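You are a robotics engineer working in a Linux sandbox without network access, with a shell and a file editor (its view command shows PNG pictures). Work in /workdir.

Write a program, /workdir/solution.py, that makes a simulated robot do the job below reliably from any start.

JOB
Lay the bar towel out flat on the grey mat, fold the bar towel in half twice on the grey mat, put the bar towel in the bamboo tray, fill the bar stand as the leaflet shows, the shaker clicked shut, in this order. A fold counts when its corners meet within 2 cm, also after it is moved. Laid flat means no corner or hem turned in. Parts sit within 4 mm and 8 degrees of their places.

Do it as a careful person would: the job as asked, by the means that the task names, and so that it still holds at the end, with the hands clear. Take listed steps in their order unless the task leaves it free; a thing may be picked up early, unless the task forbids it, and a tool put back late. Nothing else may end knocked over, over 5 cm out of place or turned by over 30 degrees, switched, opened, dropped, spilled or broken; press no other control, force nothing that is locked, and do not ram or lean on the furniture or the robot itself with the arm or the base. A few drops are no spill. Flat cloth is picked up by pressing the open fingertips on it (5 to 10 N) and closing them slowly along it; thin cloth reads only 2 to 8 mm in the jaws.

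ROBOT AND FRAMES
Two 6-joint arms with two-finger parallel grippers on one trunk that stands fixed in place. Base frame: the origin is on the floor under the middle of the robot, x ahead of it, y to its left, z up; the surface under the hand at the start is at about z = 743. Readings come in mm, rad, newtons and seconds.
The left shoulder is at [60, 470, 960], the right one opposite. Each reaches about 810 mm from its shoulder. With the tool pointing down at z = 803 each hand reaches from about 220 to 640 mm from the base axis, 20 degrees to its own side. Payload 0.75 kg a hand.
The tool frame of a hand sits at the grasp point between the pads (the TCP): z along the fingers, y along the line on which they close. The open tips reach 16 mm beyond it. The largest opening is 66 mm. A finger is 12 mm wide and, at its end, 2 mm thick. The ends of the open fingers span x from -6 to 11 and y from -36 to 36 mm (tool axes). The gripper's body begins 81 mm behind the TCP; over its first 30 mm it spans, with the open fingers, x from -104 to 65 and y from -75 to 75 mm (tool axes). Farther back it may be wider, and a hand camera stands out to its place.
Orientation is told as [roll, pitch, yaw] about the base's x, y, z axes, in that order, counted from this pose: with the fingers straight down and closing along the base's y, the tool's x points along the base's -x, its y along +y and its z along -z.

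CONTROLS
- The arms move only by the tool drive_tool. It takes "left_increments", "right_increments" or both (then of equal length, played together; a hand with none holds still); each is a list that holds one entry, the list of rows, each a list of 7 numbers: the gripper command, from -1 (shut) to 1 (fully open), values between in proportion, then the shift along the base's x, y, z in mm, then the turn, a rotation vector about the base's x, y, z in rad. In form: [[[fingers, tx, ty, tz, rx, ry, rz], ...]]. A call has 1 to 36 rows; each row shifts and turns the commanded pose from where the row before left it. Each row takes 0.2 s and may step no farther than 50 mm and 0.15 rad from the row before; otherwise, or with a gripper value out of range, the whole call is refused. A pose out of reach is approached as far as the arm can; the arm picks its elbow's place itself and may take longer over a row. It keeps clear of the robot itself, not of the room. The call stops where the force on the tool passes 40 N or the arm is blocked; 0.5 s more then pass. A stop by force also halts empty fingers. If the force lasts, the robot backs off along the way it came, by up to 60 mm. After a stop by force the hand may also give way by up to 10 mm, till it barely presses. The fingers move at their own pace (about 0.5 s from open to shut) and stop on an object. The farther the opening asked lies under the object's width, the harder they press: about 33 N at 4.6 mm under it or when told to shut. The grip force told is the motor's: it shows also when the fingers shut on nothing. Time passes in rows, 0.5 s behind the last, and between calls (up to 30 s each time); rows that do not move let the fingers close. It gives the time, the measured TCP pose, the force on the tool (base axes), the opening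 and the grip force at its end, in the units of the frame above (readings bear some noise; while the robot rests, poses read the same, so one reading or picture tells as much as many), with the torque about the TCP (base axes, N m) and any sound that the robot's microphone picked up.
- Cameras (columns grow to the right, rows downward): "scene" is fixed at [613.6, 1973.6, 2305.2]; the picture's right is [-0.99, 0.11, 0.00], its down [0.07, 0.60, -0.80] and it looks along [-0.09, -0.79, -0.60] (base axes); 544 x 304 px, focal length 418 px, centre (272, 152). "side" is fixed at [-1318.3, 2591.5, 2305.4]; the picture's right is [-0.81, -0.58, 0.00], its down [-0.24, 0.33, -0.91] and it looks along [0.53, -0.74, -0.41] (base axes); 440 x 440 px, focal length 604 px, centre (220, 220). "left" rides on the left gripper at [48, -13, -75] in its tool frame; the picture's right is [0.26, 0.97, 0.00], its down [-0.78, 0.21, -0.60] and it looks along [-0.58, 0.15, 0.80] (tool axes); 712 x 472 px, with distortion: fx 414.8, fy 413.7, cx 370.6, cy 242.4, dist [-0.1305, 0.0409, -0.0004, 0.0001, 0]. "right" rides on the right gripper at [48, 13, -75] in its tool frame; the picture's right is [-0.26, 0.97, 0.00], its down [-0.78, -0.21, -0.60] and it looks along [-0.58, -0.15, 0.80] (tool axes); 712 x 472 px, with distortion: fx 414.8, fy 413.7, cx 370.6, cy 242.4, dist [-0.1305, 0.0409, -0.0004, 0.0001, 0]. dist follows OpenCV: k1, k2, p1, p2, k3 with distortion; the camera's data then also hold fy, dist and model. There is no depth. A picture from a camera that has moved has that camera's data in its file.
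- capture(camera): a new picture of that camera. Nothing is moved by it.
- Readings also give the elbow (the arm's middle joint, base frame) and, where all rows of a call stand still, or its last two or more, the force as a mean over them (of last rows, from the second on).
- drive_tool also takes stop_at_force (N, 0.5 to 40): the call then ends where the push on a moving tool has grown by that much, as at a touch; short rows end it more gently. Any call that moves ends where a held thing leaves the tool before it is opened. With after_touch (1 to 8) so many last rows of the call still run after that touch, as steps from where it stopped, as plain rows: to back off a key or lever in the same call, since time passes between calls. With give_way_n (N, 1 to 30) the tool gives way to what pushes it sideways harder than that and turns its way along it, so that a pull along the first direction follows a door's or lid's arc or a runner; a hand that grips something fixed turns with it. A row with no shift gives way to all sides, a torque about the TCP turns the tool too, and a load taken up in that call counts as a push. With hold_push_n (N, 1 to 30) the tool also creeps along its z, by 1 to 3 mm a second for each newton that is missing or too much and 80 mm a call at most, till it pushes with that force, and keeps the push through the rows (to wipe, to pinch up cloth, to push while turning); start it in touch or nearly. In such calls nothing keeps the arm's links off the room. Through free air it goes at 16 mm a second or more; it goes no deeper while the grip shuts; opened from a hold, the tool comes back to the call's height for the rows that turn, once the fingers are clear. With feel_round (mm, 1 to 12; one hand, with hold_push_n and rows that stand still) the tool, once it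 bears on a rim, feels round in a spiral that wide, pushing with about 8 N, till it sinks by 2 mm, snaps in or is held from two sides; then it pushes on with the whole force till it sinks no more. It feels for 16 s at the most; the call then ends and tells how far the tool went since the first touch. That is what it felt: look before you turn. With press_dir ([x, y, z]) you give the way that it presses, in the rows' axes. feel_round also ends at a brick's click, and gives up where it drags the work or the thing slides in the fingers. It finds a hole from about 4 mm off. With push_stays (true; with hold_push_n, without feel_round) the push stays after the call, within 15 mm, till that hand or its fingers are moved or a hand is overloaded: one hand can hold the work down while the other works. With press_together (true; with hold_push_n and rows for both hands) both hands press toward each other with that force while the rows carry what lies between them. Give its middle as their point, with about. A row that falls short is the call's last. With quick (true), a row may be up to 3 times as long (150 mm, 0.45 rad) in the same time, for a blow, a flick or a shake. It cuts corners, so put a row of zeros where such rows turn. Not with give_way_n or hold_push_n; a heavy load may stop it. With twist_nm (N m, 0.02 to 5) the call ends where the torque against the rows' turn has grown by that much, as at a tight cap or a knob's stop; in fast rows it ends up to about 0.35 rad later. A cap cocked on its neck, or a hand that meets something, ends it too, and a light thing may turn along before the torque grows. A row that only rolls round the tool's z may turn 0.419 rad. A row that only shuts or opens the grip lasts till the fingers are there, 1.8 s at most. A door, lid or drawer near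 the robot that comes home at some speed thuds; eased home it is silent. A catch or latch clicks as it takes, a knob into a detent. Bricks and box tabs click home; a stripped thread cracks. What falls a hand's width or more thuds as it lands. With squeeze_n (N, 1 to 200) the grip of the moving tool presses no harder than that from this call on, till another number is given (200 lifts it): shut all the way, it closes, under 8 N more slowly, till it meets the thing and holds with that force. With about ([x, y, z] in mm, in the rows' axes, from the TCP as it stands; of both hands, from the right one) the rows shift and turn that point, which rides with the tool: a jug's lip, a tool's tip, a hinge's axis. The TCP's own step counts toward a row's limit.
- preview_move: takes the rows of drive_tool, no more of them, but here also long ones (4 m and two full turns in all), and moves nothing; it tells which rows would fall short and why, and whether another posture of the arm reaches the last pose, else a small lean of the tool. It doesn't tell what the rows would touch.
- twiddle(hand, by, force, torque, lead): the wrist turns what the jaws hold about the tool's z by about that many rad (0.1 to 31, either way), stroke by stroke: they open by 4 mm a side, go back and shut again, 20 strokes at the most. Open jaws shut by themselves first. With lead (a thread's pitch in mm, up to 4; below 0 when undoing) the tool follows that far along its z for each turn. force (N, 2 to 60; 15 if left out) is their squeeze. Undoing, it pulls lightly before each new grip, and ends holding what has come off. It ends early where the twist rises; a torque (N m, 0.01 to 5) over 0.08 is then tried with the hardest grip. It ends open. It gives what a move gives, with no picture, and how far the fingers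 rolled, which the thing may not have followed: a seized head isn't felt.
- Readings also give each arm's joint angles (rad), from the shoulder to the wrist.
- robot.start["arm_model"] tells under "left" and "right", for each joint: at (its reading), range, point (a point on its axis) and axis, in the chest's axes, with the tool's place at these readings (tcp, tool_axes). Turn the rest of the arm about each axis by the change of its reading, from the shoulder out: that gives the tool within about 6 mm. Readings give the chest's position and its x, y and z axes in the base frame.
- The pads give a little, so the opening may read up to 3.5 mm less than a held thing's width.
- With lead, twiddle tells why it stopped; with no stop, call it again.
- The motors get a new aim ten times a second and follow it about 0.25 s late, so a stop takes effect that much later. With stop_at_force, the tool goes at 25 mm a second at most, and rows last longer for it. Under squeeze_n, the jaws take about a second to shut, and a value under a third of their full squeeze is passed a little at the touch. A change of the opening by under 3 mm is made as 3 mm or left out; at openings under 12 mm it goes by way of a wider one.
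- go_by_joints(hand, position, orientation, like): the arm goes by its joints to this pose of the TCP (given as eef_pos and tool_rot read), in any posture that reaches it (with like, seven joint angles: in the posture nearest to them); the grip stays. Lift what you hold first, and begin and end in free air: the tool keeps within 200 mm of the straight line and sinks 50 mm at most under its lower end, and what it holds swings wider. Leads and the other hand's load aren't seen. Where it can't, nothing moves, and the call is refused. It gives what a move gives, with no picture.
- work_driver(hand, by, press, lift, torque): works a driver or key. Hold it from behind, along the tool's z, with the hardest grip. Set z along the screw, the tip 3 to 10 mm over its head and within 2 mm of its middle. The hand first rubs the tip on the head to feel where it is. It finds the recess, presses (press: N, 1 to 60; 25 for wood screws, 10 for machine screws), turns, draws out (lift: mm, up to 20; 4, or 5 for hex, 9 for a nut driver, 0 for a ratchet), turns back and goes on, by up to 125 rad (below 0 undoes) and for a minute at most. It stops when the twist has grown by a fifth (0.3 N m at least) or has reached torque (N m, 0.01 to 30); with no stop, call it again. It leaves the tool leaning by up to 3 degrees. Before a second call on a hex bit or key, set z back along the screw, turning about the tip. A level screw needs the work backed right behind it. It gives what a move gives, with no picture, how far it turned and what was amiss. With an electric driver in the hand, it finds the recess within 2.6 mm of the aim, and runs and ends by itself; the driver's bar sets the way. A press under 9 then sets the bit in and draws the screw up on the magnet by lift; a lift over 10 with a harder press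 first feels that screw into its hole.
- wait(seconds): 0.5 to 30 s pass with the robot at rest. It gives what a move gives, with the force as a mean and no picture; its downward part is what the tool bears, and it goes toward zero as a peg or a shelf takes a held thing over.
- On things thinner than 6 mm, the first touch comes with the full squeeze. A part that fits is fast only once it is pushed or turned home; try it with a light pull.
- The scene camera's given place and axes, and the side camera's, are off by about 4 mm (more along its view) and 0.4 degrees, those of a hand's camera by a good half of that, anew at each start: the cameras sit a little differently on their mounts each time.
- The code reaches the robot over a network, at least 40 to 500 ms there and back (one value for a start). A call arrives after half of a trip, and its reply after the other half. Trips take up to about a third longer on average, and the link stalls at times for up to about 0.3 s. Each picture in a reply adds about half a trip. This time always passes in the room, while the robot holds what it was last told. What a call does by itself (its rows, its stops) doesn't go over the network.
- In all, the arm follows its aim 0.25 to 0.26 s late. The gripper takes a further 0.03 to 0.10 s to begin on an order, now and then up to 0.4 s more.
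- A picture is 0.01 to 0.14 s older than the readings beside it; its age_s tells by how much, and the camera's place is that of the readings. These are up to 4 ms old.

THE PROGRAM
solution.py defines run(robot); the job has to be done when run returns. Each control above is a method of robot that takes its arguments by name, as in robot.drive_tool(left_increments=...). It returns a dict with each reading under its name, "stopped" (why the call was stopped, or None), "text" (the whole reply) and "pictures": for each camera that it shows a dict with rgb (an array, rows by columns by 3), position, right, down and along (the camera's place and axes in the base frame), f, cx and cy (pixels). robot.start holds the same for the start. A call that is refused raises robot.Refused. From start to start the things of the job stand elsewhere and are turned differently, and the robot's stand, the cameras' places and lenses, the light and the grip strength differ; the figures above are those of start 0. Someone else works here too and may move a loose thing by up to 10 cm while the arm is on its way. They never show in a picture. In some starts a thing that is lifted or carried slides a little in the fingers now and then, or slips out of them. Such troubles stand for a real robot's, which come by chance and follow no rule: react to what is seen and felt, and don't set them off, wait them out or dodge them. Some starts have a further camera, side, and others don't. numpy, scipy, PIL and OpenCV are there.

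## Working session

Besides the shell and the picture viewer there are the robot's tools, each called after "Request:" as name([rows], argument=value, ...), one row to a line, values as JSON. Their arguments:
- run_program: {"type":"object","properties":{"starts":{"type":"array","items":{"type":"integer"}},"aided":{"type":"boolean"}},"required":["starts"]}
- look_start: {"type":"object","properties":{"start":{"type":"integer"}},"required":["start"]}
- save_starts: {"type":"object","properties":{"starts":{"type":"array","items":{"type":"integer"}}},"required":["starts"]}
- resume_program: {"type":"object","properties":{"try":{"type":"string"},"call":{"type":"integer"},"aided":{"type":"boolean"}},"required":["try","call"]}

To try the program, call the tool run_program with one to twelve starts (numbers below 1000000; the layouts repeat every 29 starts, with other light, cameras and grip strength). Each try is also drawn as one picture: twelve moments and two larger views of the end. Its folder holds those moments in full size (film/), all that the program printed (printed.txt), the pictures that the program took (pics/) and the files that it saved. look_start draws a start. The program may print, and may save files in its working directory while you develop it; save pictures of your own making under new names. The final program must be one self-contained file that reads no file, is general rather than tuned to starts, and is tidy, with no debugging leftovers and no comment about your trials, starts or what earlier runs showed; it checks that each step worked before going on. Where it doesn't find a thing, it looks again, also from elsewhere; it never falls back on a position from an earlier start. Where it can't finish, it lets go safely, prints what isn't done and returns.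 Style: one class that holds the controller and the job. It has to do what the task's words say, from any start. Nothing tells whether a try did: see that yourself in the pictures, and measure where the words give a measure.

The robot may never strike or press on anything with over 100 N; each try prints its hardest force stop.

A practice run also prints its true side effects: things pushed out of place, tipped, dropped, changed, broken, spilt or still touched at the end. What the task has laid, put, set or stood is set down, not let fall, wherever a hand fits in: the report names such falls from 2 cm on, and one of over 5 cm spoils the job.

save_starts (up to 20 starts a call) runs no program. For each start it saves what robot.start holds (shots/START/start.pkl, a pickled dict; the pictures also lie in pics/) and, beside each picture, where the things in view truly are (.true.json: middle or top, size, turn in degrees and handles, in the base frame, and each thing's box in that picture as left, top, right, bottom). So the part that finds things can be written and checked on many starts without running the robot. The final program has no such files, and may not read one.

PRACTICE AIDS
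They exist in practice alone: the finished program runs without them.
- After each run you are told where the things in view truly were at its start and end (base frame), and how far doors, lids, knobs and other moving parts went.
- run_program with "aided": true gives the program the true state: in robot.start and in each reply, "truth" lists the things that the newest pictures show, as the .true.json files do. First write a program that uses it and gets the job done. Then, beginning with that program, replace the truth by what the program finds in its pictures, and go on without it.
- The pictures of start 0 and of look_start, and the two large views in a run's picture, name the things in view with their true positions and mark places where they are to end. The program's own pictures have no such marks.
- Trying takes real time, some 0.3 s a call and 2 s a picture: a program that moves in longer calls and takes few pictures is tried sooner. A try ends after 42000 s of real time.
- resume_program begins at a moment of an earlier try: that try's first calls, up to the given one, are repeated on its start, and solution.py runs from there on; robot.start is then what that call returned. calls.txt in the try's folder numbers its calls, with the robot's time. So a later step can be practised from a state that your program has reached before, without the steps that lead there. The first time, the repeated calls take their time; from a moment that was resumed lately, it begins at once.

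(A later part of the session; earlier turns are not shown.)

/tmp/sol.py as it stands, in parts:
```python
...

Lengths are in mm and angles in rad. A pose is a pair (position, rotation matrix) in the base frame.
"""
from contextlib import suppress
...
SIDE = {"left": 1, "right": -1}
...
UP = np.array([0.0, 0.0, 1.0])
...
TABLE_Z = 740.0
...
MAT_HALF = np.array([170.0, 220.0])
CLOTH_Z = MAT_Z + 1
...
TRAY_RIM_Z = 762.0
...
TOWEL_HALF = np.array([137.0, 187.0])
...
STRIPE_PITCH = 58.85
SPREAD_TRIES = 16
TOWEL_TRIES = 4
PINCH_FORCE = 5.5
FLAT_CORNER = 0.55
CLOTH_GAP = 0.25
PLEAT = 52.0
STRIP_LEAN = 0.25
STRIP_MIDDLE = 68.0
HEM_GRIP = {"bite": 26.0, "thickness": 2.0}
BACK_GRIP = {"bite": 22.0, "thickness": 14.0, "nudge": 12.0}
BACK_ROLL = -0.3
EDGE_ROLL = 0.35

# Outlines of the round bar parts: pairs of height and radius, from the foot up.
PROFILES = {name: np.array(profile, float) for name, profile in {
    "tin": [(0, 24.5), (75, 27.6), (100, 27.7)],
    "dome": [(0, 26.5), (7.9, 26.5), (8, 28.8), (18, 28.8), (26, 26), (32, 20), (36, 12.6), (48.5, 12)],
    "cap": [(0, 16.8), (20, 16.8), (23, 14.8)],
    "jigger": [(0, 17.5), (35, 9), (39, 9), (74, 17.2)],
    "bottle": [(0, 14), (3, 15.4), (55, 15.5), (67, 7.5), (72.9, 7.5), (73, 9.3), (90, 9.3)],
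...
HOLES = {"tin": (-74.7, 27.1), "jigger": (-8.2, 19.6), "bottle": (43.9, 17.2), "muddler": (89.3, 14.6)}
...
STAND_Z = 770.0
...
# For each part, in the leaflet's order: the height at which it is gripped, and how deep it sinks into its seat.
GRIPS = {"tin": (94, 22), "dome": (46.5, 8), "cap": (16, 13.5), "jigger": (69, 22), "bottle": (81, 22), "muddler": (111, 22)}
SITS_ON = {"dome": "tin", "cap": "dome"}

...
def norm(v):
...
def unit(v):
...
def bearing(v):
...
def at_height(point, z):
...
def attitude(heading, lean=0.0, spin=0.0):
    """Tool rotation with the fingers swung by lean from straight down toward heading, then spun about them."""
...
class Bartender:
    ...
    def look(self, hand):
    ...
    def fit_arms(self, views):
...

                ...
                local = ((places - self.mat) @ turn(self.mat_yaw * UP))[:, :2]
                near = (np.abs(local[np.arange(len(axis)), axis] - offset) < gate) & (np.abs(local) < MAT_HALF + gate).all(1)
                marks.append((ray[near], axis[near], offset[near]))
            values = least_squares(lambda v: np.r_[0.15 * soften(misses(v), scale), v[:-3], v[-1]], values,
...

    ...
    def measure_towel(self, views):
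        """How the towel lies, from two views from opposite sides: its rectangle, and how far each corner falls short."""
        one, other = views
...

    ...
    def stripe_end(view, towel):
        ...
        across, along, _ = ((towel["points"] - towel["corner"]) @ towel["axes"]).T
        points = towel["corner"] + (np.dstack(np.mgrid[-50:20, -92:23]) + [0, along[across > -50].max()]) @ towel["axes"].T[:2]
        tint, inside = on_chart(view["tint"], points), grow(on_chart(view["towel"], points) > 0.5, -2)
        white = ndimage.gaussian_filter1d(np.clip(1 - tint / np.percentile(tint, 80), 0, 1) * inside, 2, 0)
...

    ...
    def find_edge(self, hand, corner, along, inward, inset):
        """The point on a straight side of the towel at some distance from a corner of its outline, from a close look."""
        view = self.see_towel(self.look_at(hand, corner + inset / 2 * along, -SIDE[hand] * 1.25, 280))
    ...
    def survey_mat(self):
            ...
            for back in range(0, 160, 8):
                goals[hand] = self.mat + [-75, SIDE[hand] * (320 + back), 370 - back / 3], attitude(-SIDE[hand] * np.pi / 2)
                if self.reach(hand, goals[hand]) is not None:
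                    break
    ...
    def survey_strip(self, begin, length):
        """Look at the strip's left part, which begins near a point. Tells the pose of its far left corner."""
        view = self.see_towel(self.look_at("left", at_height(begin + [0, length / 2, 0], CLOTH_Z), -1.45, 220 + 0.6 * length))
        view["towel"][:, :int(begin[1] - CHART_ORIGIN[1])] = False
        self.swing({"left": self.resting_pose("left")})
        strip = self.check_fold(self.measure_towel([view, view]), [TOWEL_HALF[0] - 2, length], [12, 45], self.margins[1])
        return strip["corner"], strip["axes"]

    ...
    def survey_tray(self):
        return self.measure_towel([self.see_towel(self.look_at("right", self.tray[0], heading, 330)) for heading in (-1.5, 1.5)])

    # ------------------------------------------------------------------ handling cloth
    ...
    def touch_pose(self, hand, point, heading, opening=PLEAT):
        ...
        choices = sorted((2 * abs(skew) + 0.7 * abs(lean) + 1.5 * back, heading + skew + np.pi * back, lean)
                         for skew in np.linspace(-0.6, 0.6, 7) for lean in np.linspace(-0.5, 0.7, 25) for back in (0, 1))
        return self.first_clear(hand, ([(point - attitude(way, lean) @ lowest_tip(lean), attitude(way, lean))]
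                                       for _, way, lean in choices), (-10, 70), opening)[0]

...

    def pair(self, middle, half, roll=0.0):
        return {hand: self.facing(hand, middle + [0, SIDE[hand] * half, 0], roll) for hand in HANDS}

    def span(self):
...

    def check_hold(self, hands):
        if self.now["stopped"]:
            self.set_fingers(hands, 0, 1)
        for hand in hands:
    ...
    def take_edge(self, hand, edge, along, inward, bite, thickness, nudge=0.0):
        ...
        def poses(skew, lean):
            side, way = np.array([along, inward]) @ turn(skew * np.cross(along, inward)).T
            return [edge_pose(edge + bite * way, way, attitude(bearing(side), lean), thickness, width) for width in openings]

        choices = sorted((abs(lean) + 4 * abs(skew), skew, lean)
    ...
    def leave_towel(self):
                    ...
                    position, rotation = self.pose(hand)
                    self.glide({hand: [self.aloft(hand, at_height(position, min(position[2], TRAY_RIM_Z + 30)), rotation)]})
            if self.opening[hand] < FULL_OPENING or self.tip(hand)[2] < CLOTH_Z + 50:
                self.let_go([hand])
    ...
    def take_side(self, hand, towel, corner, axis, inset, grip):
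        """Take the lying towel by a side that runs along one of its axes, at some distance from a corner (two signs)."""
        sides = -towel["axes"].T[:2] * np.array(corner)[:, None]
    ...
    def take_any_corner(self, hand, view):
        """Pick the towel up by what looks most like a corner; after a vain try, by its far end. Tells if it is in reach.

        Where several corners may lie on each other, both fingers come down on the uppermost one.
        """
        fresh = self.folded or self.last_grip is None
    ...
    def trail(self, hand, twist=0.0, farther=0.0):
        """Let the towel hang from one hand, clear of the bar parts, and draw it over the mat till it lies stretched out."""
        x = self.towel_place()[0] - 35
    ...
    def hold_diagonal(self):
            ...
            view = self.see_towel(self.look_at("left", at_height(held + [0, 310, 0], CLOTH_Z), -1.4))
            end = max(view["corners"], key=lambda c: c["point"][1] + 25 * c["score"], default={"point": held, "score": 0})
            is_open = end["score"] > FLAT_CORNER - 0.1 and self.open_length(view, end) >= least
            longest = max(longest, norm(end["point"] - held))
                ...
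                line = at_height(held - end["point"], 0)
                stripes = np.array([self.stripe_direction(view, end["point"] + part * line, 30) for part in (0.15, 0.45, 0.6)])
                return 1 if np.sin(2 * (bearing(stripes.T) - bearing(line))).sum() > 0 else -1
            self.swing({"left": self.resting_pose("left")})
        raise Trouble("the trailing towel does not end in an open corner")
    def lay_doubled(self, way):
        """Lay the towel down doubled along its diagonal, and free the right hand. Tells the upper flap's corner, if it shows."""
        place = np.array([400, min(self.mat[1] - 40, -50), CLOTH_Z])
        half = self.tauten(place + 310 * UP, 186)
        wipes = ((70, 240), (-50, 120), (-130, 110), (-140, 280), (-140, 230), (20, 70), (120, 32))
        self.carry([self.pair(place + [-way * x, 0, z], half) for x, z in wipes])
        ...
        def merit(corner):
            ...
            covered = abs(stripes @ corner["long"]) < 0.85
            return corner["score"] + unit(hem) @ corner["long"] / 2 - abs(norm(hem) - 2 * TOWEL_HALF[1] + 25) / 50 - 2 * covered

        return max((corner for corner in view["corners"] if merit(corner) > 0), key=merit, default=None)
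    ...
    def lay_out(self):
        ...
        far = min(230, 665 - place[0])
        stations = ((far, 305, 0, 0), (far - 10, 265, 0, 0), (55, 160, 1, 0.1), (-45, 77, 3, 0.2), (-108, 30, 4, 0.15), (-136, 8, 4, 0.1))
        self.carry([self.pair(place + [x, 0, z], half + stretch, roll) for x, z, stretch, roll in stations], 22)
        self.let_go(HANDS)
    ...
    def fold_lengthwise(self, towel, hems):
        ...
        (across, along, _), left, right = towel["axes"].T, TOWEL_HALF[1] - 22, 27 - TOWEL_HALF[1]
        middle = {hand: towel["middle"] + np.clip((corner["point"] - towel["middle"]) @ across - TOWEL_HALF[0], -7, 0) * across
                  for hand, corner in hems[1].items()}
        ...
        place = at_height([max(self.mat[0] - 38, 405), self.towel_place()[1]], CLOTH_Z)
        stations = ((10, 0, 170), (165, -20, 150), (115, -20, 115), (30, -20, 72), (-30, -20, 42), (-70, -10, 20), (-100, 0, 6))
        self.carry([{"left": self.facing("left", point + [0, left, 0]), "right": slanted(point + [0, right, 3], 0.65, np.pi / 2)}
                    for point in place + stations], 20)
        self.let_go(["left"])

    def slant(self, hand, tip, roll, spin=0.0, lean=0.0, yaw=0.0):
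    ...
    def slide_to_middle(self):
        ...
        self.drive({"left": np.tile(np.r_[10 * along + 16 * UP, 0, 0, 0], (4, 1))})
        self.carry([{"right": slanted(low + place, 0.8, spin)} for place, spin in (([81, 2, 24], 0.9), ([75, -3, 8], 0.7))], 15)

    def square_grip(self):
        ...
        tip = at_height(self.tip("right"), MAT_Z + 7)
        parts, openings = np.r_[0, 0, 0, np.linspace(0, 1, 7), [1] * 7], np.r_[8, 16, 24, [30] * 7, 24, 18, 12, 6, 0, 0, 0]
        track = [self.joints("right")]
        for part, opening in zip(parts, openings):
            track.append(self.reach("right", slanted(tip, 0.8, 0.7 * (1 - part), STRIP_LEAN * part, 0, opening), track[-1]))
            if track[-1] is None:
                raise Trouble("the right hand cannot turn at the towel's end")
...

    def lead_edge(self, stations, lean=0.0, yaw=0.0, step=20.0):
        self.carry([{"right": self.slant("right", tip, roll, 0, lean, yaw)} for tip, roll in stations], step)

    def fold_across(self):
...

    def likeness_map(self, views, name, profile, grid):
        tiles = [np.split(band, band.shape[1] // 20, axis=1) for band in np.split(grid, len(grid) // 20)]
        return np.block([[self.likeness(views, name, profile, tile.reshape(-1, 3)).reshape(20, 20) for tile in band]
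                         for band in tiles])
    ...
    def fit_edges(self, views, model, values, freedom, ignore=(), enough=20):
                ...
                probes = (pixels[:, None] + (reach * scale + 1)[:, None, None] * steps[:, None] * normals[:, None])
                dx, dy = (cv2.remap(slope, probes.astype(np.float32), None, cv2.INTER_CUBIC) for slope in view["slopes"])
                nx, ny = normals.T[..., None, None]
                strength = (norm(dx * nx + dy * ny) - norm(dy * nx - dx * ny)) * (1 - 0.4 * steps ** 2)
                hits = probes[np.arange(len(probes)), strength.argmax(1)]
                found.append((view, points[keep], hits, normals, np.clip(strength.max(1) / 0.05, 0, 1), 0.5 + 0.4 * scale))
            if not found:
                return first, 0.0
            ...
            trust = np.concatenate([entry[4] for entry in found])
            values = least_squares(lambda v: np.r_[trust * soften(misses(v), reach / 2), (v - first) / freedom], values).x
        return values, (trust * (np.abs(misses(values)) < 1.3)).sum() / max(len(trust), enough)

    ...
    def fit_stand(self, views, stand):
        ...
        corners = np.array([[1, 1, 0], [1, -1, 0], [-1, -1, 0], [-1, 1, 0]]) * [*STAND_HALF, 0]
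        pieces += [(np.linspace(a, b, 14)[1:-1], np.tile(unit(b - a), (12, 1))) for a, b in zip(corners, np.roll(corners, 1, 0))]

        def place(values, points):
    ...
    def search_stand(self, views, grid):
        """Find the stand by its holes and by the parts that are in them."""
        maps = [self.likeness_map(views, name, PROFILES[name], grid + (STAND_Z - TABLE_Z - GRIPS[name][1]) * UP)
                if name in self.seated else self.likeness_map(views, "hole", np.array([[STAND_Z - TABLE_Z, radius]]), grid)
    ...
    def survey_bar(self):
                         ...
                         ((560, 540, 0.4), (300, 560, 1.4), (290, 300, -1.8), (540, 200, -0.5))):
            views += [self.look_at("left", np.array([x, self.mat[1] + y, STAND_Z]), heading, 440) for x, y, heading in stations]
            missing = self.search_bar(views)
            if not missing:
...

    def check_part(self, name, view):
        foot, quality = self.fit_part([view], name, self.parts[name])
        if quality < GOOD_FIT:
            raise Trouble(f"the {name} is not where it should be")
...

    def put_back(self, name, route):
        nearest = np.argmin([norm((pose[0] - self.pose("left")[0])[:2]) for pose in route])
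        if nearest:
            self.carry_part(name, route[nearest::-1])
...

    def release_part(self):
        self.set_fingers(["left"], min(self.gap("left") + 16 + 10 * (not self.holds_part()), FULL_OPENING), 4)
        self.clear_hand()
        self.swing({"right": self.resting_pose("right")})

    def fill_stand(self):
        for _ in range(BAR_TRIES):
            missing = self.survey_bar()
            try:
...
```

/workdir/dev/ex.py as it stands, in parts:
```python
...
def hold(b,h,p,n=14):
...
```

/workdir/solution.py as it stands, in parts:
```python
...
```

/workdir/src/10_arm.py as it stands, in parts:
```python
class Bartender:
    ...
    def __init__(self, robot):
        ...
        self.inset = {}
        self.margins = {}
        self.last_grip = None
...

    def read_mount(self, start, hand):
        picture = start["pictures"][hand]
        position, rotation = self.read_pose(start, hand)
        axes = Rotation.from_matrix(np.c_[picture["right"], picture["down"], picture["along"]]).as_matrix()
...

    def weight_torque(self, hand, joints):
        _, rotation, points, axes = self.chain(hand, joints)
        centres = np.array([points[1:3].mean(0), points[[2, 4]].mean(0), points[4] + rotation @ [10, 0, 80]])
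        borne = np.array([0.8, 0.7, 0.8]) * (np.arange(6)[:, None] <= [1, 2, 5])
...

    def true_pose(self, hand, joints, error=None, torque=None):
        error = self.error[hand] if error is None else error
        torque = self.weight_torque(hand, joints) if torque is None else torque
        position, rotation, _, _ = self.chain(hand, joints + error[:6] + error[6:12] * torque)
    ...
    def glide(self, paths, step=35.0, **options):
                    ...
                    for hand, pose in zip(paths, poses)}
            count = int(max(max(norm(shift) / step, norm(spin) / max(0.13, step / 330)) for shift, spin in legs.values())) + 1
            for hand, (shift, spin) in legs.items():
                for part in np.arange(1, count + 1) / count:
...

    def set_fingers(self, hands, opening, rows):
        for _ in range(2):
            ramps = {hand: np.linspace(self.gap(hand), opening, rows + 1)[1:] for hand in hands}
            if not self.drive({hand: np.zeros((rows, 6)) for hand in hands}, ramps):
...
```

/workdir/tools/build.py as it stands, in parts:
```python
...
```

```bash
cd /workdir && python3 - <<'E'
import sys; sys.path.insert(0,'tools')
from ed import F
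f=F('00_head.py')
f.sub('''GRIPS = {"tin": (94, 22), "dome": (46.5, 8), "cap": (16, 13.5), "jigger": (69, 22), "bottle": (81, 22), "muddler": (111, 22)}''',
'''GRIPS = {"tin": (94, 22), "dome": (46.5, 8), "cap": (16, 13.5),
         "jigger": (69, 22), "bottle": (81, 22), "muddler": (111, 22)}''')
f.sub('''Lengths are in mm and angles in rad. A pose is a pair (position, rotation matrix) in the base frame.
''','''The arms are first calibrated on the grey mat with the hand cameras, which then find all the things of the job.
The towel is opened corner by corner, laid out, folded lengthwise and across, and drawn into the tray.
The left hand sets the bar parts into the stand, while the right one watches from the side.

Lengths are in mm and angles in rad. A pose is a pair (position, rotation matrix) in the base frame.
A view is a picture with its camera's data; a chart is a picture redrawn on a level plane, as seen from above.
''')
f.rep('SPREAD_TRIES','# Outlines','''SPREAD_TRIES = 16
TOWEL_TRIES = 4
PINCH_FORCE = 5.5
# The score of a corner that lies flat, and the least opening that fingers with cloth between them read.
FLAT_CORNER = 0.55
CLOTH_GAP = 0.25
# The width of cloth that a pinch gathers.
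PLEAT = 52.0
# The strip is the towel folded once; the back is the closed side of a fold.
STRIP_LEAN = 0.25
STRIP_MIDDLE = 68.0
HEM_GRIP = {"bite": 26.0, "thickness": 2.0}
BACK_GRIP = {"bite": 22.0, "thickness": 14.0, "nudge": 12.0}
BACK_ROLL = -0.3
EDGE_ROLL = 0.35

''')
f=F('10_arm.py')
f.sub('''            count = int(max(max(norm(shift) / step, norm(spin) / max(0.13, step / 330)) for shift, spin in legs.values())) + 1
''','''            count = 1 + int(max(max(norm(shift) / step, norm(spin) / max(0.13, step / 330))
                                for shift, spin in legs.values()))
''')
f.sub('''    def read_mount(self, start, hand):
''','''    def read_mount(self, start, hand):
        """The given pose of a hand's camera, in the tool frame."""
''')
f.sub('''    def weight_torque(self, hand, joints):
''','''    def weight_torque(self, hand, joints):
        """The torque (N m) that the arm's own weight puts on each joint."""
''')
f.sub('''error=None, torque=None):
''','''error=None, torque=None):
        """Where the tool is at some joint readings, once the arm's errors are counted in."""
''')
f.sub('''    def set_fingers(self, hands, opening, rows):
''','''    def set_fingers(self, hands, opening, rows):
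        """Bring the fingers evenly to an opening, over so many rows."""
''')
f=F('20_calib.py')
f.sub('''                near = (np.abs(local[np.arange(len(axis)), axis] - offset) < gate) & (np.abs(local) < MAT_HALF + gate).all(1)
''','''                near = np.abs(local[np.arange(len(axis)), axis] - offset) < gate
                near &= (np.abs(local) < MAT_HALF + gate).all(1)
''')
f=F('30_cloth_vision.py')
f.sub('How the towel lies, from two views from opposite sides: its rectangle, and how far each corner falls short.','How the towel lies, seen from opposite sides: its rectangle, and how far each corner falls short.')
f.sub('''        points = towel["corner"] + (np.dstack(np.mgrid[-50:20, -92:23]) + [0, along[across > -50].max()]) @ towel["axes"].T[:2]
''','''        patch = np.dstack(np.mgrid[-50:20, -92:23]) + [0, along[across > -50].max()]
        points = towel["corner"] + patch @ towel["axes"].T[:2]
''')
f.sub('The point on a straight side of the towel at some distance from a corner of its outline, from a close look.','Look closely for the point on a straight side of the towel at some distance from a corner.')
f.sub('''                goals[hand] = self.mat + [-75, SIDE[hand] * (320 + back), 370 - back / 3], attitude(-SIDE[hand] * np.pi / 2)
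''','''                position = self.mat + [-75, SIDE[hand] * (320 + back), 370 - back / 3]
                goals[hand] = position, attitude(-SIDE[hand] * np.pi / 2)
''')
f.sub('''        view = self.see_towel(self.look_at("left", at_height(begin + [0, length / 2, 0], CLOTH_Z), -1.45, 220 + 0.6 * length))
''','''        middle = at_height(begin + [0, length / 2, 0], CLOTH_Z)
        view = self.see_towel(self.look_at("left", middle, -1.45, 220 + 0.6 * length))
''')
f.sub('''        strip = self.check_fold(self.measure_towel([view, view]), [TOWEL_HALF[0] - 2, length], [12, 45], self.margins[1])
''','''        strip = self.measure_towel([view, view])
        self.check_fold(strip, [TOWEL_HALF[0] - 2, length], [12, 45], self.margins[1])
''')
f.sub('''        return self.measure_towel([self.see_towel(self.look_at("right", self.tray[0], heading, 330)) for heading in (-1.5, 1.5)])
''','''        """Look into the tray from both sides. Tells how the towel lies."""
        return self.measure_towel([self.see_towel(self.look_at("right", self.tray[0], heading, 330))
                                   for heading in (-1.5, 1.5)])
''')
f=F('40_towel.py')
f.sub('''                         for skew in np.linspace(-0.6, 0.6, 7) for lean in np.linspace(-0.5, 0.7, 25) for back in (0, 1))
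''','''                         for skew in np.linspace(-0.6, 0.6, 7) for lean in np.linspace(-0.5, 0.7, 25)
                         for back in (0, 1))
''')
f.sub('''            return [edge_pose(edge + bite * way, way, attitude(bearing(side), lean), thickness, width) for width in openings]
''','''            rotation = attitude(bearing(side), lean)
            return [edge_pose(edge + bite * way, way, rotation, thickness, width) for width in openings]
''')
f.sub('''                    self.glide({hand: [self.aloft(hand, at_height(position, min(position[2], TRAY_RIM_Z + 30)), rotation)]})
''','''                    low = at_height(position, min(position[2], TRAY_RIM_Z + 30))
                    self.glide({hand: [self.aloft(hand, low, rotation)]})
''')
f.sub('Take the lying towel by a side that runs along one of its axes, at some distance from a corner (two signs).','Take the lying towel by a side along one of its axes, at some distance from a corner (two signs).')
f.sub('''Pick the towel up by what looks most like a corner; after a vain try, by its far end. Tells if it is in reach.

        Where several corners may lie on each other, both fingers come down on the uppermost one.
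''','''Pick the towel up by what looks most like a corner; if it was held before, by the end far from that hold.

        Where several corners may lie on each other, both fingers come down on the uppermost one.
        Tells whether the towel is in reach.
''')
f.sub('Let the towel hang from one hand, clear of the bar parts, and draw it over the mat till it lies stretched out.','Let the towel hang from one hand, clear of the bar parts, and draw it over the mat till it lies stretched.')
f.sub('''            end = max(view["corners"], key=lambda c: c["point"][1] + 25 * c["score"], default={"point": held, "score": 0})
''','''            end = max(view["corners"], key=lambda corner: corner["point"][1] + 25 * corner["score"],
                      default={"point": held, "score": 0})
''')
f.sub('''                stripes = np.array([self.stripe_direction(view, end["point"] + part * line, 30) for part in (0.15, 0.45, 0.6)])
''','''                stripes = np.array([self.stripe_direction(view, end["point"] + part * line, 30)
                                    for part in (0.15, 0.45, 0.6)])
''')
f.sub('''"""Lay the towel down doubled along its diagonal, and free the right hand. Tells the upper flap's corner, if it shows."""''','''"""Lay the towel down doubled along its diagonal, and free the right hand.

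        Tells the upper flap's corner, if it shows.
        """''')
f.sub('''            return corner["score"] + unit(hem) @ corner["long"] / 2 - abs(norm(hem) - 2 * TOWEL_HALF[1] + 25) / 50 - 2 * covered
''','''            misfit = abs(norm(hem) - 2 * TOWEL_HALF[1] + 25)
            return corner["score"] + unit(hem) @ corner["long"] / 2 - misfit / 50 - 2 * covered
''')
f.sub('''(55, 160, 1, 0.1), (-45''','''(55, 160, 1, 0.1),
                    (-45''')
f.rep('''        middle = {hand: towel["middle"] + np.clip(''','        self.margins =','''        middle = {}
        for hand, corner in hems[1].items():
            overhang = (corner["point"] - towel["middle"]) @ across - TOWEL_HALF[0]
            middle[hand] = towel["middle"] + np.clip(overhang, -7, 0) * across
''')
f.rep('''        stations = ((10, 0, 170)''','        self.let_go(["left"])','''        stations = ((10, 0, 170), (165, -20, 150), (115, -20, 115), (30, -20, 72),
                    (-30, -20, 42), (-70, -10, 20), (-100, 0, 6))
        self.carry([{"left": self.facing("left", point + [0, left, 0]),
                     "right": slanted(point + [0, right, 3], 0.65, np.pi / 2)} for point in place + stations], 20)
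''')
f.sub('''0.8, spin)} for place, spin in''','''0.8, spin)}
                    for place, spin in''')
f.sub('''        parts, openings = np.r_[0, 0, 0, np.linspace(0, 1, 7), [1] * 7], np.r_[8,''','''        parts = np.r_[0, 0, 0, np.linspace(0, 1, 7), [1] * 7]
        openings = np.r_[8,''')
f.sub('''            track.append(self.reach("right", slanted(tip, 0.8, 0.7 * (1 - part), STRIP_LEAN * part, 0, opening), track[-1]))
''','''            pose = slanted(tip, 0.8, 0.7 * (1 - part), STRIP_LEAN * part, 0, opening)
            track.append(self.reach("right", pose, track[-1]))
''')
f.sub('''    def check_hold(self, hands):
''','''    def check_hold(self, hands):
        """Make sure that hands still have the towel; after a stop they first shut again."""
''')
f.sub('''    def pair(self, middle, half, roll=0.0):
''','''    def pair(self, middle, half, roll=0.0):
        """Poses of both hands that face each other, to the left and right of a middle."""
''')
f.sub('''lean=0.0, yaw=0.0, step=20.0):
''','''lean=0.0, yaw=0.0, step=20.0):
        """Lead the edge in the right hand through stations: places of the fingertip, each with a roll."""
''')
f=F('50_bar_vision.py')
f.sub('''cv2.INTER_CUBIC) for slope in''','''cv2.INTER_CUBIC)
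                          for slope in''')
f.sub('''                found.append((view, points[keep], hits, normals, np.clip(strength.max(1) / 0.05, 0, 1), 0.5 + 0.4 * scale))
''','''                clarity = np.clip(strength.max(1) / 0.05, 0, 1)
                found.append((view, points[keep], hits, normals, clarity, 0.5 + 0.4 * scale))
''')
f.sub('''(v - first) / freedom], values).x''','''(v - first) / freedom],
                                   values).x''')
f.sub('''(12, 1))) for a, b in zip''','''(12, 1)))
                   for a, b in zip''')
f.rep('''        maps = [self.likeness_map(views, name, PROFILES[name], grid + (STAND_Z''','        yaws =','''        height = STAND_Z - TABLE_Z
        maps = [self.likeness_map(views, name, PROFILES[name], grid + (height - GRIPS[name][1]) * UP)
                if name in self.seated else self.likeness_map(views, "hole", np.array([[height, radius]]), grid)
                for name, (_, radius) in HOLES.items()]
''')
f.sub('''heading, 440) for x, y, heading in stations]''','''heading, 440)
                      for x, y, heading in stations]''')
f.sub('''    def likeness_map(self, views, name, profile, grid):
''','''    def likeness_map(self, views, name, profile, grid):
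        """The likeness over a large grid of places, patch by patch."""
''')
f=F('60_bar.py')
f.sub('''    def check_part(self, name, view):
''','''    def check_part(self, name, view):
        """Make sure that a view shows a part near its known place, and note its exact place."""
''')
f.sub('''    def put_back(self, name, route):
''','''    def put_back(self, name, route):
        """Carry a held part back along its route, and stand it where it was taken."""
''')
f.sub('''    def fill_stand(self):
''','''    def fill_stand(self):
        """Seat the parts in the leaflet's order. After any trouble, look anew for all that are still loose."""
''')
f.sub('''    def release_part(self):
''','''    def release_part(self):
        """Open the left hand just enough to leave what it holds, and withdraw both hands."""
''')
E
python3 tools/build.py /tmp/sol.py; python3 tools/lint.py /tmp/sol.py; (python3 tools/replay.py /tmp/sol.py 121_start215 121_start232 & python3 tools/replay.py /tmp/sol.py 121_start218 121_start221; wait)
```

```text
long fit_arms 33
long fit_edges 36
attr dice
1991 lines; >120: 0 max 120
no doc: ['__init__', 'read_arm', 'place_view', 'arm_angles', 'adopt', 'misses', 'merit', 'merit']
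121_start218 same to the end; left 0 worst 0
121_start221 same to the end; left 0 worst 0
121_start215 same to the end; left 0 worst 0
121_start232 same to the end; left 0 worst 0
```

```bash
cd /workdir && python3 tools/build.py solution.py && cp solution.py fallback_122.py && cp -r src /tmp/src_122 && grep -n "say(\|mark(\|\.tw(\|DBG\|open(\|truth" solution.py
```

```text
(no output)
```

Request:
run_program(starts=[236,237,238,239,240,241,242,243,244,245,246,247], aided=false)

```text
start 236: the program ran to its end; ended at 662 s after 422 calls; force stops 0; side effects: none; picture: runs/122_start236/film.png
truly, at the start (base frame, mm): bar towel middle [574.0, -377.0, 762.0], its own corners [[602.0, -438.0, 741.0], [679.0, -386.0, 752.0], [619.0, -339.0, 783.0], [503.0, -465.0, 741.0]], 20% lying open; grey mat top [406.0, 20.0, 743.0], turned -90.0 degrees; towel tray top [351.0, -410.0, 746.0], turned -87.0 degrees; bamboo bar stand middle [532.0, 439.0, 755.0], turned -79.0 degrees; gold shaker tin middle [321.0, 516.0, 790.0], turned 97.0 degrees; gold jigger middle [304.0, 293.0, 777.0], turned -1.0 degrees; small bitters bottle middle [261.0, 349.0, 785.0], turned -117.0 degrees; wooden muddler middle [323.0, 364.0, 802.0], turned -93.0 degrees; gold strainer dome middle [423.0, 384.0, 764.0], turned 87.0 degrees; gold shaker cap middle [534.0, 273.0, 751.0], turned 31.0 degrees; bamboo tray middle [351.0, -410.0, 751.0], turned -87.0 degrees
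truly, at the end (base frame, mm): bar towel middle [351.0, -404.0, 750.0], its own corners [[407.0, -315.0, 748.0], [407.0, -316.0, 747.0], [411.0, -309.0, 751.0], [414.0, -306.0, 748.0]], 27% lying open; grey mat top [406.0, 20.0, 743.0], turned -90.0 degrees; towel tray top [351.0, -412.0, 746.0], turned -87.0 degrees; bamboo bar stand middle [532.0, 439.0, 755.0], turned -79.0 degrees; gold shaker tin middle [519.0, 512.0, 798.0], turned 87.0 degrees; gold jigger middle [532.0, 448.0, 785.0], turned 175.0 degrees; small bitters bottle middle [541.0, 397.0, 793.0], turned -76.0 degrees; wooden muddler middle [550.0, 351.0, 810.0], turned -143.0 degrees; gold strainer dome middle [519.0, 512.0, 865.0], turned 125.0 degrees; gold shaker cap middle [519.0, 512.0, 887.0], turned 109.0 degrees; bamboo tray middle [351.0, -412.0, 751.0], turned -87.0 degrees

start 237: the program ran to its end; ended at 857 s after 457 calls; force stops 0; side effects: none; picture: runs/122_start237/film.png
truly, at the start (base frame, mm): bar towel middle [648.0, -414.0, 763.0], its own corners [[668.0, -487.0, 741.0], [753.0, -436.0, 752.0], [682.0, -336.0, 747.0], [584.0, -461.0, 741.0]], 17% lying open; grey mat top [456.0, -30.0, 743.0], turned -90.0 degrees; towel tray top [393.0, -449.0, 746.0], turned -91.0 degrees; bamboo bar stand middle [605.0, 335.0, 755.0], turned 99.0 degrees; gold shaker tin middle [467.0, 451.0, 790.0], turned -12.0 degrees; gold jigger middle [337.0, 256.0, 777.0], turned -60.0 degrees; small bitters bottle middle [395.0, 447.0, 785.0], turned 121.0 degrees; wooden muddler middle [410.0, 381.0, 802.0], turned -84.0 degrees; gold strainer dome middle [499.0, 337.0, 764.0], turned -81.0 degrees; gold shaker cap middle [308.0, 390.0, 751.0], turned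 180.0 degrees; bamboo tray middle [393.0, -449.0, 751.0], turned -91.0 degrees
truly, at the end (base frame, mm): bar towel middle [388.0, -460.0, 750.0], its own corners [[452.0, -373.0, 753.0], [452.0, -368.0, 751.0], [450.0, -371.0, 749.0], [449.0, -369.0, 747.0]], 25% lying open; grey mat top [456.0, -30.0, 743.0], turned -90.0 degrees; towel tray top [393.0, -449.0, 746.0], turned -91.0 degrees; bamboo bar stand middle [605.0, 335.0, 755.0], turned 99.0 degrees; gold shaker tin middle [618.0, 262.0, 798.0], turned -52.0 degrees; gold jigger middle [607.0, 328.0, 785.0], turned -101.0 degrees; small bitters bottle middle [598.0, 378.0, 793.0], turned 99.0 degrees; wooden muddler middle [590.0, 424.0, 810.0], turned -144.0 degrees; gold strainer dome middle [618.0, 262.0, 865.0], turned 175.0 degrees; gold shaker cap middle [618.0, 262.0, 887.0], turned 176.0 degrees; bamboo tray middle [393.0, -449.0, 751.0], turned -91.0 degrees

start 238: the program ran to its end; ended at 735 s after 458 calls; force stops 0; side effects: none; picture: runs/122_start238/film.png
truly, at the start (base frame, mm): bar towel middle [617.0, -292.0, 762.0], its own corners [[663.0, -353.0, 744.0], [723.0, -285.0, 747.0], [682.0, -233.0, 741.0], [563.0, -387.0, 741.0]], 20% lying open; grey mat top [406.0, 20.0, 743.0], turned -90.0 degrees; towel tray top [324.0, -401.0, 746.0], turned -88.0 degrees; bamboo bar stand middle [582.0, 407.0, 755.0], turned -80.0 degrees; gold shaker tin middle [344.0, 326.0, 790.0], turned 48.0 degrees; gold jigger middle [258.0, 311.0, 777.0], turned 94.0 degrees; small bitters bottle middle [446.0, 416.0, 785.0], turned 11.0 degrees; wooden muddler middle [310.0, 413.0, 802.0], turned -106.0 degrees; gold strainer dome middle [389.0, 539.0, 764.0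], turned 156.0 degrees; gold shaker cap middle [480.0, 283.0, 751.0], turned 127.0 degrees; bamboo tray middle [324.0, -401.0, 751.0], turned -88.0 degrees
truly, at the end (base frame, mm): bar towel middle [323.0, -421.0, 750.0], its own corners [[385.0, -332.0, 748.0], [383.0, -334.0, 747.0], [388.0, -332.0, 752.0], [388.0, -329.0, 750.0]], 26% lying open; grey mat top [406.0, 20.0, 743.0], turned -90.0 degrees; towel tray top [323.0, -410.0, 746.0], turned -88.0 degrees; bamboo bar stand middle [582.0, 407.0, 755.0], turned -80.0 degrees; gold shaker tin middle [571.0, 479.0, 798.0], turned 71.0 degrees; gold jigger middle [582.0, 414.0, 785.0], turned -115.0 degrees; small bitters bottle middle [590.0, 363.0, 793.0], turned -80.0 degrees; wooden muddler middle [597.0, 318.0, 810.0], turned -177.0 degrees; gold strainer dome middle [571.0, 479.0, 865.0], turned 146.0 degrees; gold shaker cap middle [571.0, 479.0, 887.0], turned 141.0 degrees; bamboo tray middle [323.0, -410.0, 751.0], turned -88.0 degrees

start 239: the program ran to its end; ended at 666 s after 416 calls; force stops 0; side effects: none; picture: runs/122_start239/film.png
truly, at the start (base frame, mm): bar towel middle [628.0, -363.0, 759.0], its own corners [[649.0, -423.0, 741.0], [735.0, -376.0, 762.0], [731.0, -336.0, 753.0], [536.0, -448.0, 741.0]], 22% lying open; grey mat top [406.0, -30.0, 743.0], turned -90.0 degrees; towel tray top [331.0, -431.0, 746.0], turned -87.0 degrees; bamboo bar stand middle [560.0, 375.0, 755.0], turned -62.0 degrees; gold shaker tin middle [309.0, 459.0, 790.0], turned 8.0 degrees; gold jigger middle [305.0, 235.0, 777.0], turned 109.0 degrees; small bitters bottle middle [520.0, 221.0, 785.0], turned 57.0 degrees; wooden muddler middle [285.0, 357.0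, 802.0], turned -82.0 degrees; gold strainer dome middle [362.0, 344.0, 764.0], turned -34.0 degrees; gold shaker cap middle [275.0, 307.0, 751.0], turned -90.0 degrees; bamboo tray middle [331.0, -431.0, 751.0], turned -87.0 degrees
truly, at the end (base frame, mm): bar towel middle [332.0, -429.0, 749.0], its own corners [[391.0, -333.0, 748.0], [391.0, -334.0, 747.0], [390.0, -341.0, 752.0], [388.0, -331.0, 749.0]], 26% lying open; grey mat top [406.0, -30.0, 743.0], turned -90.0 degrees; towel tray top [331.0, -431.0, 746.0], turned -87.0 degrees; bamboo bar stand middle [561.0, 375.0, 755.0], turned -62.0 degrees; gold shaker tin middle [526.0, 441.0, 798.0], turned 8.0 degrees; gold jigger middle [557.0, 381.0, 785.0], turned -95.0 degrees; small bitters bottle middle [581.0, 336.0, 793.0], turned -62.0 degrees; wooden muddler middle [604.0, 296.0, 810.0], turned -102.0 degrees; gold strainer dome middle [526.0, 441.0, 865.0], turned 26.0 degrees; gold shaker cap middle [526.0, 441.0, 887.0], turned -133.0 degrees; bamboo tray middle [331.0, -431.0, 751.0], turned -87.0 degrees

start 240: the program ran to its end; ended at 953 s after 596 calls; force stops 0; side effects: none; picture: runs/122_start240/film.png
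truly, at the start (base frame, mm): bar towel middle [627.0, -422.0, 761.0], its own corners [[629.0, -484.0, 741.0], [732.0, -465.0, 750.0], [615.0, -340.0, 744.0], [592.0, -467.0, 741.0]], 18% lying open; grey mat top [456.0, -30.0, 743.0], turned -90.0 degrees; towel tray top [404.0, -452.0, 746.0], turned -91.0 degrees; bamboo bar stand middle [592.0, 238.0, 755.0], turned -8.0 degrees; gold shaker tin middle [385.0, 305.0, 790.0], turned -3.0 degrees; gold jigger middle [288.0, 280.0, 777.0], turned 5.0 degrees; small bitters bottle middle [445.0, 404.0, 785.0], turned -172.0 degrees; wooden muddler middle [355.0, 376.0, 802.0], turned -86.0 degrees; gold strainer dome middle [325.0, 478.0, 764.0], turned 13.0 degrees; bamboo tray middle [404.0, -452.0, 751.0], turned -91.0 degrees
truly, at the end (base frame, mm): bar towel middle [407.0, -462.0, 750.0], its own corners [[474.0, -377.0, 749.0], [474.0, -377.0, 747.0], [474.0, -377.0, 760.0], [474.0, -375.0, 759.0]], 26% lying open; grey mat top [456.0, -30.0, 743.0], turned -90.0 degrees; towel tray top [404.0, -452.0, 746.0], turned -91.0 degrees; bamboo bar stand middle [591.0, 238.0, 755.0], turned -8.0 degrees; gold shaker tin middle [518.0, 249.0, 798.0], turned 7.0 degrees; gold jigger middle [583.0, 241.0, 785.0], turned -143.0 degrees; small bitters bottle middle [634.0, 232.0, 793.0], turned -7.0 degrees; wooden muddler middle [680.0, 226.0, 810.0], turned -106.0 degrees; gold strainer dome middle [518.0, 249.0, 865.0], turned 12.0 degrees; bamboo tray middle [404.0, -452.0, 751.0], turned -91.0 degrees

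start 241: the program ran to its end; ended at 778 s after 422 calls; force stops 0; side effects: none; picture: runs/122_start241/film.png
truly, at the start (base frame, mm): bar towel middle [655.0, -443.0, 762.0], its own corners [[687.0, -516.0, 741.0], [755.0, -463.0, 749.0], [722.0, -380.0, 741.0], [576.0, -517.0, 741.0]], 20% lying open; grey mat top [456.0, -30.0, 743.0], turned -90.0 degrees; towel tray top [390.0, -433.0, 746.0], turned -93.0 degrees; bamboo bar stand middle [623.0, 327.0, 755.0], turned -71.0 degrees; gold shaker tin middle [477.0, 483.0, 790.0], turned 171.0 degrees; gold jigger middle [407.0, 300.0, 777.0], turned -139.0 degrees; small bitters bottle middle [298.0, 330.0, 785.0], turned -141.0 degrees; wooden muddler middle [306.0, 410.0, 802.0], turned -61.0 degrees; gold strainer dome middle [427.0, 388.0, 764.0], turned 90.0 degrees; gold shaker cap middle [484.0, 257.0, 751.0], turned 93.0 degrees; bamboo tray middle [390.0, -433.0, 751.0], turned -93.0 degrees
truly, at the end (base frame, mm): bar towel middle [392.0, -444.0, 750.0], its own corners [[453.0, -352.0, 749.0], [452.0, -355.0, 747.0], [456.0, -355.0, 757.0], [457.0, -352.0, 750.0]], 26% lying open; grey mat top [456.0, -30.0, 743.0], turned -90.0 degrees; towel tray top [390.0, -436.0, 746.0], turned -92.0 degrees; bamboo bar stand middle [623.0, 327.0, 755.0], turned -71.0 degrees; gold shaker tin middle [599.0, 397.0, 798.0], turned 160.0 degrees; gold jigger middle [622.0, 335.0, 785.0], turned -8.0 degrees; small bitters bottle middle [638.0, 285.0, 793.0], turned -70.0 degrees; wooden muddler middle [653.0, 242.0, 810.0], turned -90.0 degrees; gold strainer dome middle [599.0, 397.0, 865.0], turned 91.0 degrees; gold shaker cap middle [599.0, 397.0, 887.0], turned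 122.0 degrees; bamboo tray middle [390.0, -436.0, 751.0], turned -92.0 degrees

start 242: the program ran to its end; ended at 932 s after 555 calls; force stops 0; side effects: none; picture: runs/122_start242/film.png
truly, at the start (base frame, mm): bar towel middle [662.0, -362.0, 759.0], its own corners [[685.0, -411.0, 743.0], [769.0, -362.0, 745.0], [746.0, -364.0, 790.0], [574.0, -445.0, 741.0]], 21% lying open; grey mat top [456.0, -30.0, 743.0], turned -90.0 degrees; towel tray top [392.0, -456.0, 746.0], turned -84.0 degrees; bamboo bar stand middle [593.0, 341.0, 755.0], turned -101.0 degrees; gold shaker tin middle [478.0, 426.0, 790.0], turned -110.0 degrees; gold jigger middle [294.0, 503.0, 777.0], turned 93.0 degrees; small bitters bottle middle [360.0, 346.0, 785.0], turned 105.0 degrees; wooden muddler middle [344.0, 284.0, 802.0], turned -74.0 degrees; gold strainer dome middle [440.0, 265.0, 764.0], turned 35.0 degrees; gold shaker cap middle [333.0, 210.0, 751.0], turned 11.0 degrees; bamboo tray middle [392.0, -456.0, 751.0], turned -84.0 degrees
truly, at the end (base frame, mm): bar towel middle [397.0, -461.0, 750.0], its own corners [[450.0, -363.0, 751.0], [445.0, -356.0, 749.0], [443.0, -362.0, 749.0], [443.0, -363.0, 747.0]], 27% lying open; grey mat top [456.0, -30.0, 743.0], turned -90.0 degrees; towel tray top [392.0, -458.0, 746.0], turned -84.0 degrees; bamboo bar stand middle [593.0, 341.0, 755.0], turned -101.0 degrees; gold shaker tin middle [607.0, 414.0, 798.0], turned -110.0 degrees; gold jigger middle [594.0, 348.0, 785.0], turned 151.0 degrees; small bitters bottle middle [585.0, 299.0, 793.0], turned -101.0 degrees; wooden muddler middle [576.0, 253.0, 810.0], turned -134.0 degrees; gold strainer dome middle [607.0, 414.0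, 865.0], turned 88.0 degrees; gold shaker cap middle [607.0, 414.0, 887.0], turned -38.0 degrees; bamboo tray middle [392.0, -458.0, 751.0], turned -84.0 degrees

start 243: the program ran to its end; ended at 817 s after 426 calls; force stops 0; side effects: none; picture: runs/122_start243/film.png
truly, at the start (base frame, mm): bar towel middle [650.0, -357.0, 762.0], its own corners [[675.0, -433.0, 741.0], [757.0, -393.0, 748.0], [674.0, -303.0, 741.0], [595.0, -428.0, 741.0]], 18% lying open; grey mat top [456.0, -30.0, 743.0], turned -90.0 degrees; towel tray top [388.0, -423.0, 746.0], turned -95.0 degrees; bamboo bar stand middle [594.0, 351.0, 755.0], turned -60.0 degrees; gold shaker tin middle [416.0, 327.0, 790.0], turned 157.0 degrees; gold jigger middle [312.0, 456.0, 777.0], turned 147.0 degrees; small bitters bottle middle [401.0, 407.0, 785.0], turned -33.0 degrees; wooden muddler middle [285.0, 332.0, 802.0], turned -114.0 degrees; gold strainer dome middle [419.0, 497.0, 764.0], turned 111.0 degrees; gold shaker cap middle [416.0, 228.0, 751.0], turned -117.0 degrees; bamboo tray middle [388.0, -423.0, 751.0], turned -95.0 degrees
truly, at the end (base frame, mm): bar towel middle [389.0, -426.0, 749.0], its own corners [[464.0, -345.0, 749.0], [463.0, -346.0, 747.0], [461.0, -351.0, 752.0], [463.0, -342.0, 749.0]], 26% lying open; grey mat top [456.0, -30.0, 743.0], turned -90.0 degrees; towel tray top [388.0, -423.0, 746.0], turned -95.0 degrees; bamboo bar stand middle [594.0, 351.0, 755.0], turned -60.0 degrees; gold shaker tin middle [556.0, 415.0, 798.0], turned 177.0 degrees; gold jigger middle [591.0, 358.0, 785.0], turned -96.0 degrees; small bitters bottle middle [616.0, 314.0, 793.0], turned -62.0 degrees; wooden muddler middle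 [639.0, 275.0, 810.0], turned -134.0 degrees; gold strainer dome middle [556.0, 415.0, 865.0], turned 100.0 degrees; gold shaker cap middle [556.0, 415.0, 887.0], turned -93.0 degrees; bamboo tray middle [388.0, -423.0, 751.0], turned -95.0 degrees

start 244: the program ran to its end; ended at 1393 s after 754 calls; force stops 0; side effects: none; picture: runs/122_start244/film.png
truly, at the start (base frame, mm): bar towel middle [618.0, -342.0, 762.0], its own corners [[626.0, -412.0, 741.0], [721.0, -370.0, 745.0], [711.0, -289.0, 757.0], [519.0, -365.0, 741.0]], 18% lying open; grey mat top [406.0, 20.0, 743.0], turned -90.0 degrees; towel tray top [343.0, -411.0, 746.0], turned -89.0 degrees; bamboo bar stand middle [589.0, 363.0, 755.0], turned -87.0 degrees; gold shaker tin middle [474.0, 308.0, 790.0], turned -176.0 degrees; gold jigger middle [275.0, 578.0, 777.0], turned 95.0 degrees; small bitters bottle middle [359.0, 334.0, 785.0], turned 52.0 degrees; wooden muddler middle [289.0, 446.0, 802.0], turned -124.0 degrees; gold strainer dome middle [389.0, 466.0, 764.0], turned 32.0 degrees; gold shaker cap middle [304.0, 512.0, 751.0], turned -111.0 degrees
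truly, at the end (base frame, mm): bar towel middle [350.0, -403.0, 750.0], its own corners [[401.0, -314.0, 749.0], [401.0, -310.0, 748.0], [408.0, -308.0, 753.0], [406.0, -302.0, 747.0]], 27% lying open; grey mat top [406.0, 20.0, 743.0], turned -90.0 degrees; towel tray top [343.0, -412.0, 746.0], turned -89.0 degrees; bamboo bar stand middle [589.0, 363.0, 755.0], turned -87.0 degrees; gold shaker tin middle [587.0, 437.0, 798.0], turned -156.0 degrees; gold jigger middle [591.0, 371.0, 785.0], turned 161.0 degrees; small bitters bottle middle [593.0, 319.0, 793.0], turned -87.0 degrees; wooden muddler middle [595.0, 275.0, 810.0], turned -175.0 degrees; gold strainer dome middle [587.0, 437.0, 865.0], turned 22.0 degrees; gold shaker cap middle [587.0, 437.0, 887.0], turned -50.0 degrees; bamboo tray middle [343.0, -412.0, 751.0], turned -89.0 degrees

start 245: the program ran to its end; ended at 916 s after 468 calls; force stops 0; side effects: none; picture: runs/122_start245/film.png
truly, at the start (base frame, mm): bar towel middle [665.0, -334.0, 757.0], its own corners [[665.0, -408.0, 741.0], [767.0, -387.0, 762.0], [779.0, -312.0, 741.0], [558.0, -383.0, 741.0]], 22% lying open; grey mat top [456.0, 20.0, 743.0], turned -90.0 degrees; towel tray top [392.0, -389.0, 746.0], turned -89.0 degrees; bamboo bar stand middle [582.0, 377.0, 755.0], turned 119.0 degrees; gold shaker tin middle [398.0, 517.0, 790.0], turned -94.0 degrees; gold jigger middle [259.0, 232.0, 777.0], turned 132.0 degrees; small bitters bottle middle [332.0, 388.0, 785.0], turned -63.0 degrees; wooden muddler middle [344.0, 451.0, 802.0], turned -79.0 degrees; gold strainer dome middle [404.0, 315.0, 764.0], turned 91.0 degrees; gold shaker cap middle [319.0, 321.0, 751.0], turned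 10.0 degrees
truly, at the end (base frame, mm): bar towel middle [396.0, -382.0, 750.0], its own corners [[454.0, -294.0, 749.0], [453.0, -294.0, 747.0], [458.0, -288.0, 753.0], [458.0, -285.0, 748.0]], 26% lying open; grey mat top [456.0, 20.0, 743.0], turned -90.0 degrees; towel tray top [392.0, -389.0, 746.0], turned -89.0 degrees; bamboo bar stand middle [582.0, 378.0, 755.0], turned 119.0 degrees; gold shaker tin middle [619.0, 313.0, 798.0], turned -145.0 degrees; gold jigger middle [587.0, 370.0, 785.0], turned 121.0 degrees; small bitters bottle middle [561.0, 416.0, 793.0], turned 119.0 degrees; wooden muddler middle [539.0, 455.0, 810.0], turned -139.0 degrees; gold strainer dome middle [619.0, 313.0, 865.0], turned 62.0 degrees; gold shaker cap middle [619.0, 313.0, 887.0], turned -107.0 degrees; bamboo tray middle [392.0, -389.0, 751.0], turned -89.0 degrees

start 246: the program ran to its end; ended at 1059 s after 550 calls; force stops 0; side effects: none; picture: runs/122_start246/film.png
truly, at the start (base frame, mm): bar towel middle [628.0, -347.0, 762.0], its own corners [[639.0, -411.0, 741.0], [727.0, -353.0, 750.0], [697.0, -271.0, 741.0], [576.0, -418.0, 741.0]], 19% lying open; grey mat top [456.0, -30.0, 743.0], turned -90.0 degrees; towel tray top [386.0, -458.0, 746.0], turned -92.0 degrees; bamboo bar stand middle [602.0, 329.0, 755.0], turned 58.0 degrees; gold shaker tin middle [352.0, 472.0, 790.0], turned 76.0 degrees; gold jigger middle [411.0, 286.0, 777.0], turned -90.0 degrees; small bitters bottle middle [337.0, 249.0, 785.0], turned -60.0 degrees; wooden muddler middle [358.0, 394.0, 802.0], turned -81.0 degrees; gold strainer dome middle [453.0, 393.0, 764.0], turned 74.0 degrees; gold shaker cap middle [294.0, 359.0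, 751.0], turned 117.0 degrees; bamboo tray middle [386.0, -458.0, 751.0], turned -92.0 degrees
truly, at the end (base frame, mm): bar towel middle [388.0, -462.0, 750.0], its own corners [[462.0, -381.0, 750.0], [446.0, -395.0, 764.0], [457.0, -375.0, 747.0], [458.0, -379.0, 748.0]], 27% lying open; grey mat top [456.0, -30.0, 743.0], turned -90.0 degrees; towel tray top [386.0, -458.0, 746.0], turned -92.0 degrees; bamboo bar stand middle [603.0, 329.0, 755.0], turned 58.0 degrees; gold shaker tin middle [564.0, 266.0, 798.0], turned -4.0 degrees; gold jigger middle [599.0, 322.0, 785.0], turned -157.0 degrees; small bitters bottle middle [627.0, 366.0, 793.0], turned 56.0 degrees; wooden muddler middle [649.0, 405.0, 810.0], turned -41.0 degrees; gold strainer dome middle [564.0, 266.0, 865.0], turned 103.0 degrees; gold shaker cap middle [564.0, 266.0, 887.0], turned 116.0 degrees; bamboo tray middle [386.0, -458.0, 751.0], turned -92.0 degrees

start 247: the program ran to its end; ended at 674 s after 420 calls; force stops 0; side effects: none; picture: runs/122_start247/film.png
truly, at the start (base frame, mm): bar towel middle [577.0, -488.0, 761.0], its own corners [[611.0, -560.0, 741.0], [681.0, -503.0, 741.0], [658.0, -450.0, 742.0], [511.0, -578.0, 741.0]], 20% lying open; grey mat top [406.0, -80.0, 743.0], turned -90.0 degrees; towel tray top [356.0, -472.0, 746.0], turned -91.0 degrees; bamboo bar stand middle [551.0, 321.0, 755.0], turned -87.0 degrees; gold shaker tin middle [409.0, 382.0, 790.0], turned -158.0 degrees; gold jigger middle [336.0, 318.0, 777.0], turned 172.0 degrees; small bitters bottle middle [276.0, 428.0, 785.0], turned -103.0 degrees; wooden muddler middle [407.0, 236.0, 802.0], turned -87.0 degrees; gold strainer dome middle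 [340.0, 218.0, 764.0], turned 91.0 degrees; bamboo tray middle [356.0, -472.0, 751.0], turned -91.0 degrees; leaflet middle [766.0, 184.0, 873.0], turned -90.0 degrees
truly, at the end (base frame, mm): bar towel middle [355.0, -471.0, 749.0], its own corners [[412.0, -376.0, 748.0], [413.0, -379.0, 747.0], [416.0, -383.0, 752.0], [417.0, -381.0, 750.0]], 27% lying open; grey mat top [406.0, -80.0, 743.0], turned -90.0 degrees; towel tray top [356.0, -473.0, 746.0], turned -91.0 degrees; bamboo bar stand middle [552.0, 320.0, 755.0], turned -87.0 degrees; gold shaker tin middle [548.0, 395.0, 798.0], turned -161.0 degrees; gold jigger middle [551.0, 328.0, 785.0], turned -52.0 degrees; small bitters bottle middle [555.0, 276.0, 793.0], turned -86.0 degrees; wooden muddler middle [557.0, 233.0, 810.0], turned -138.0 degrees; gold strainer dome middle [548.0, 395.0, 865.0], turned 68.0 degrees; gold shaker cap middle [548.0, 395.0, 887.0], turned -20.0 degrees; bamboo tray middle [356.0, -473.0, 751.0], turned -91.0 degrees
```

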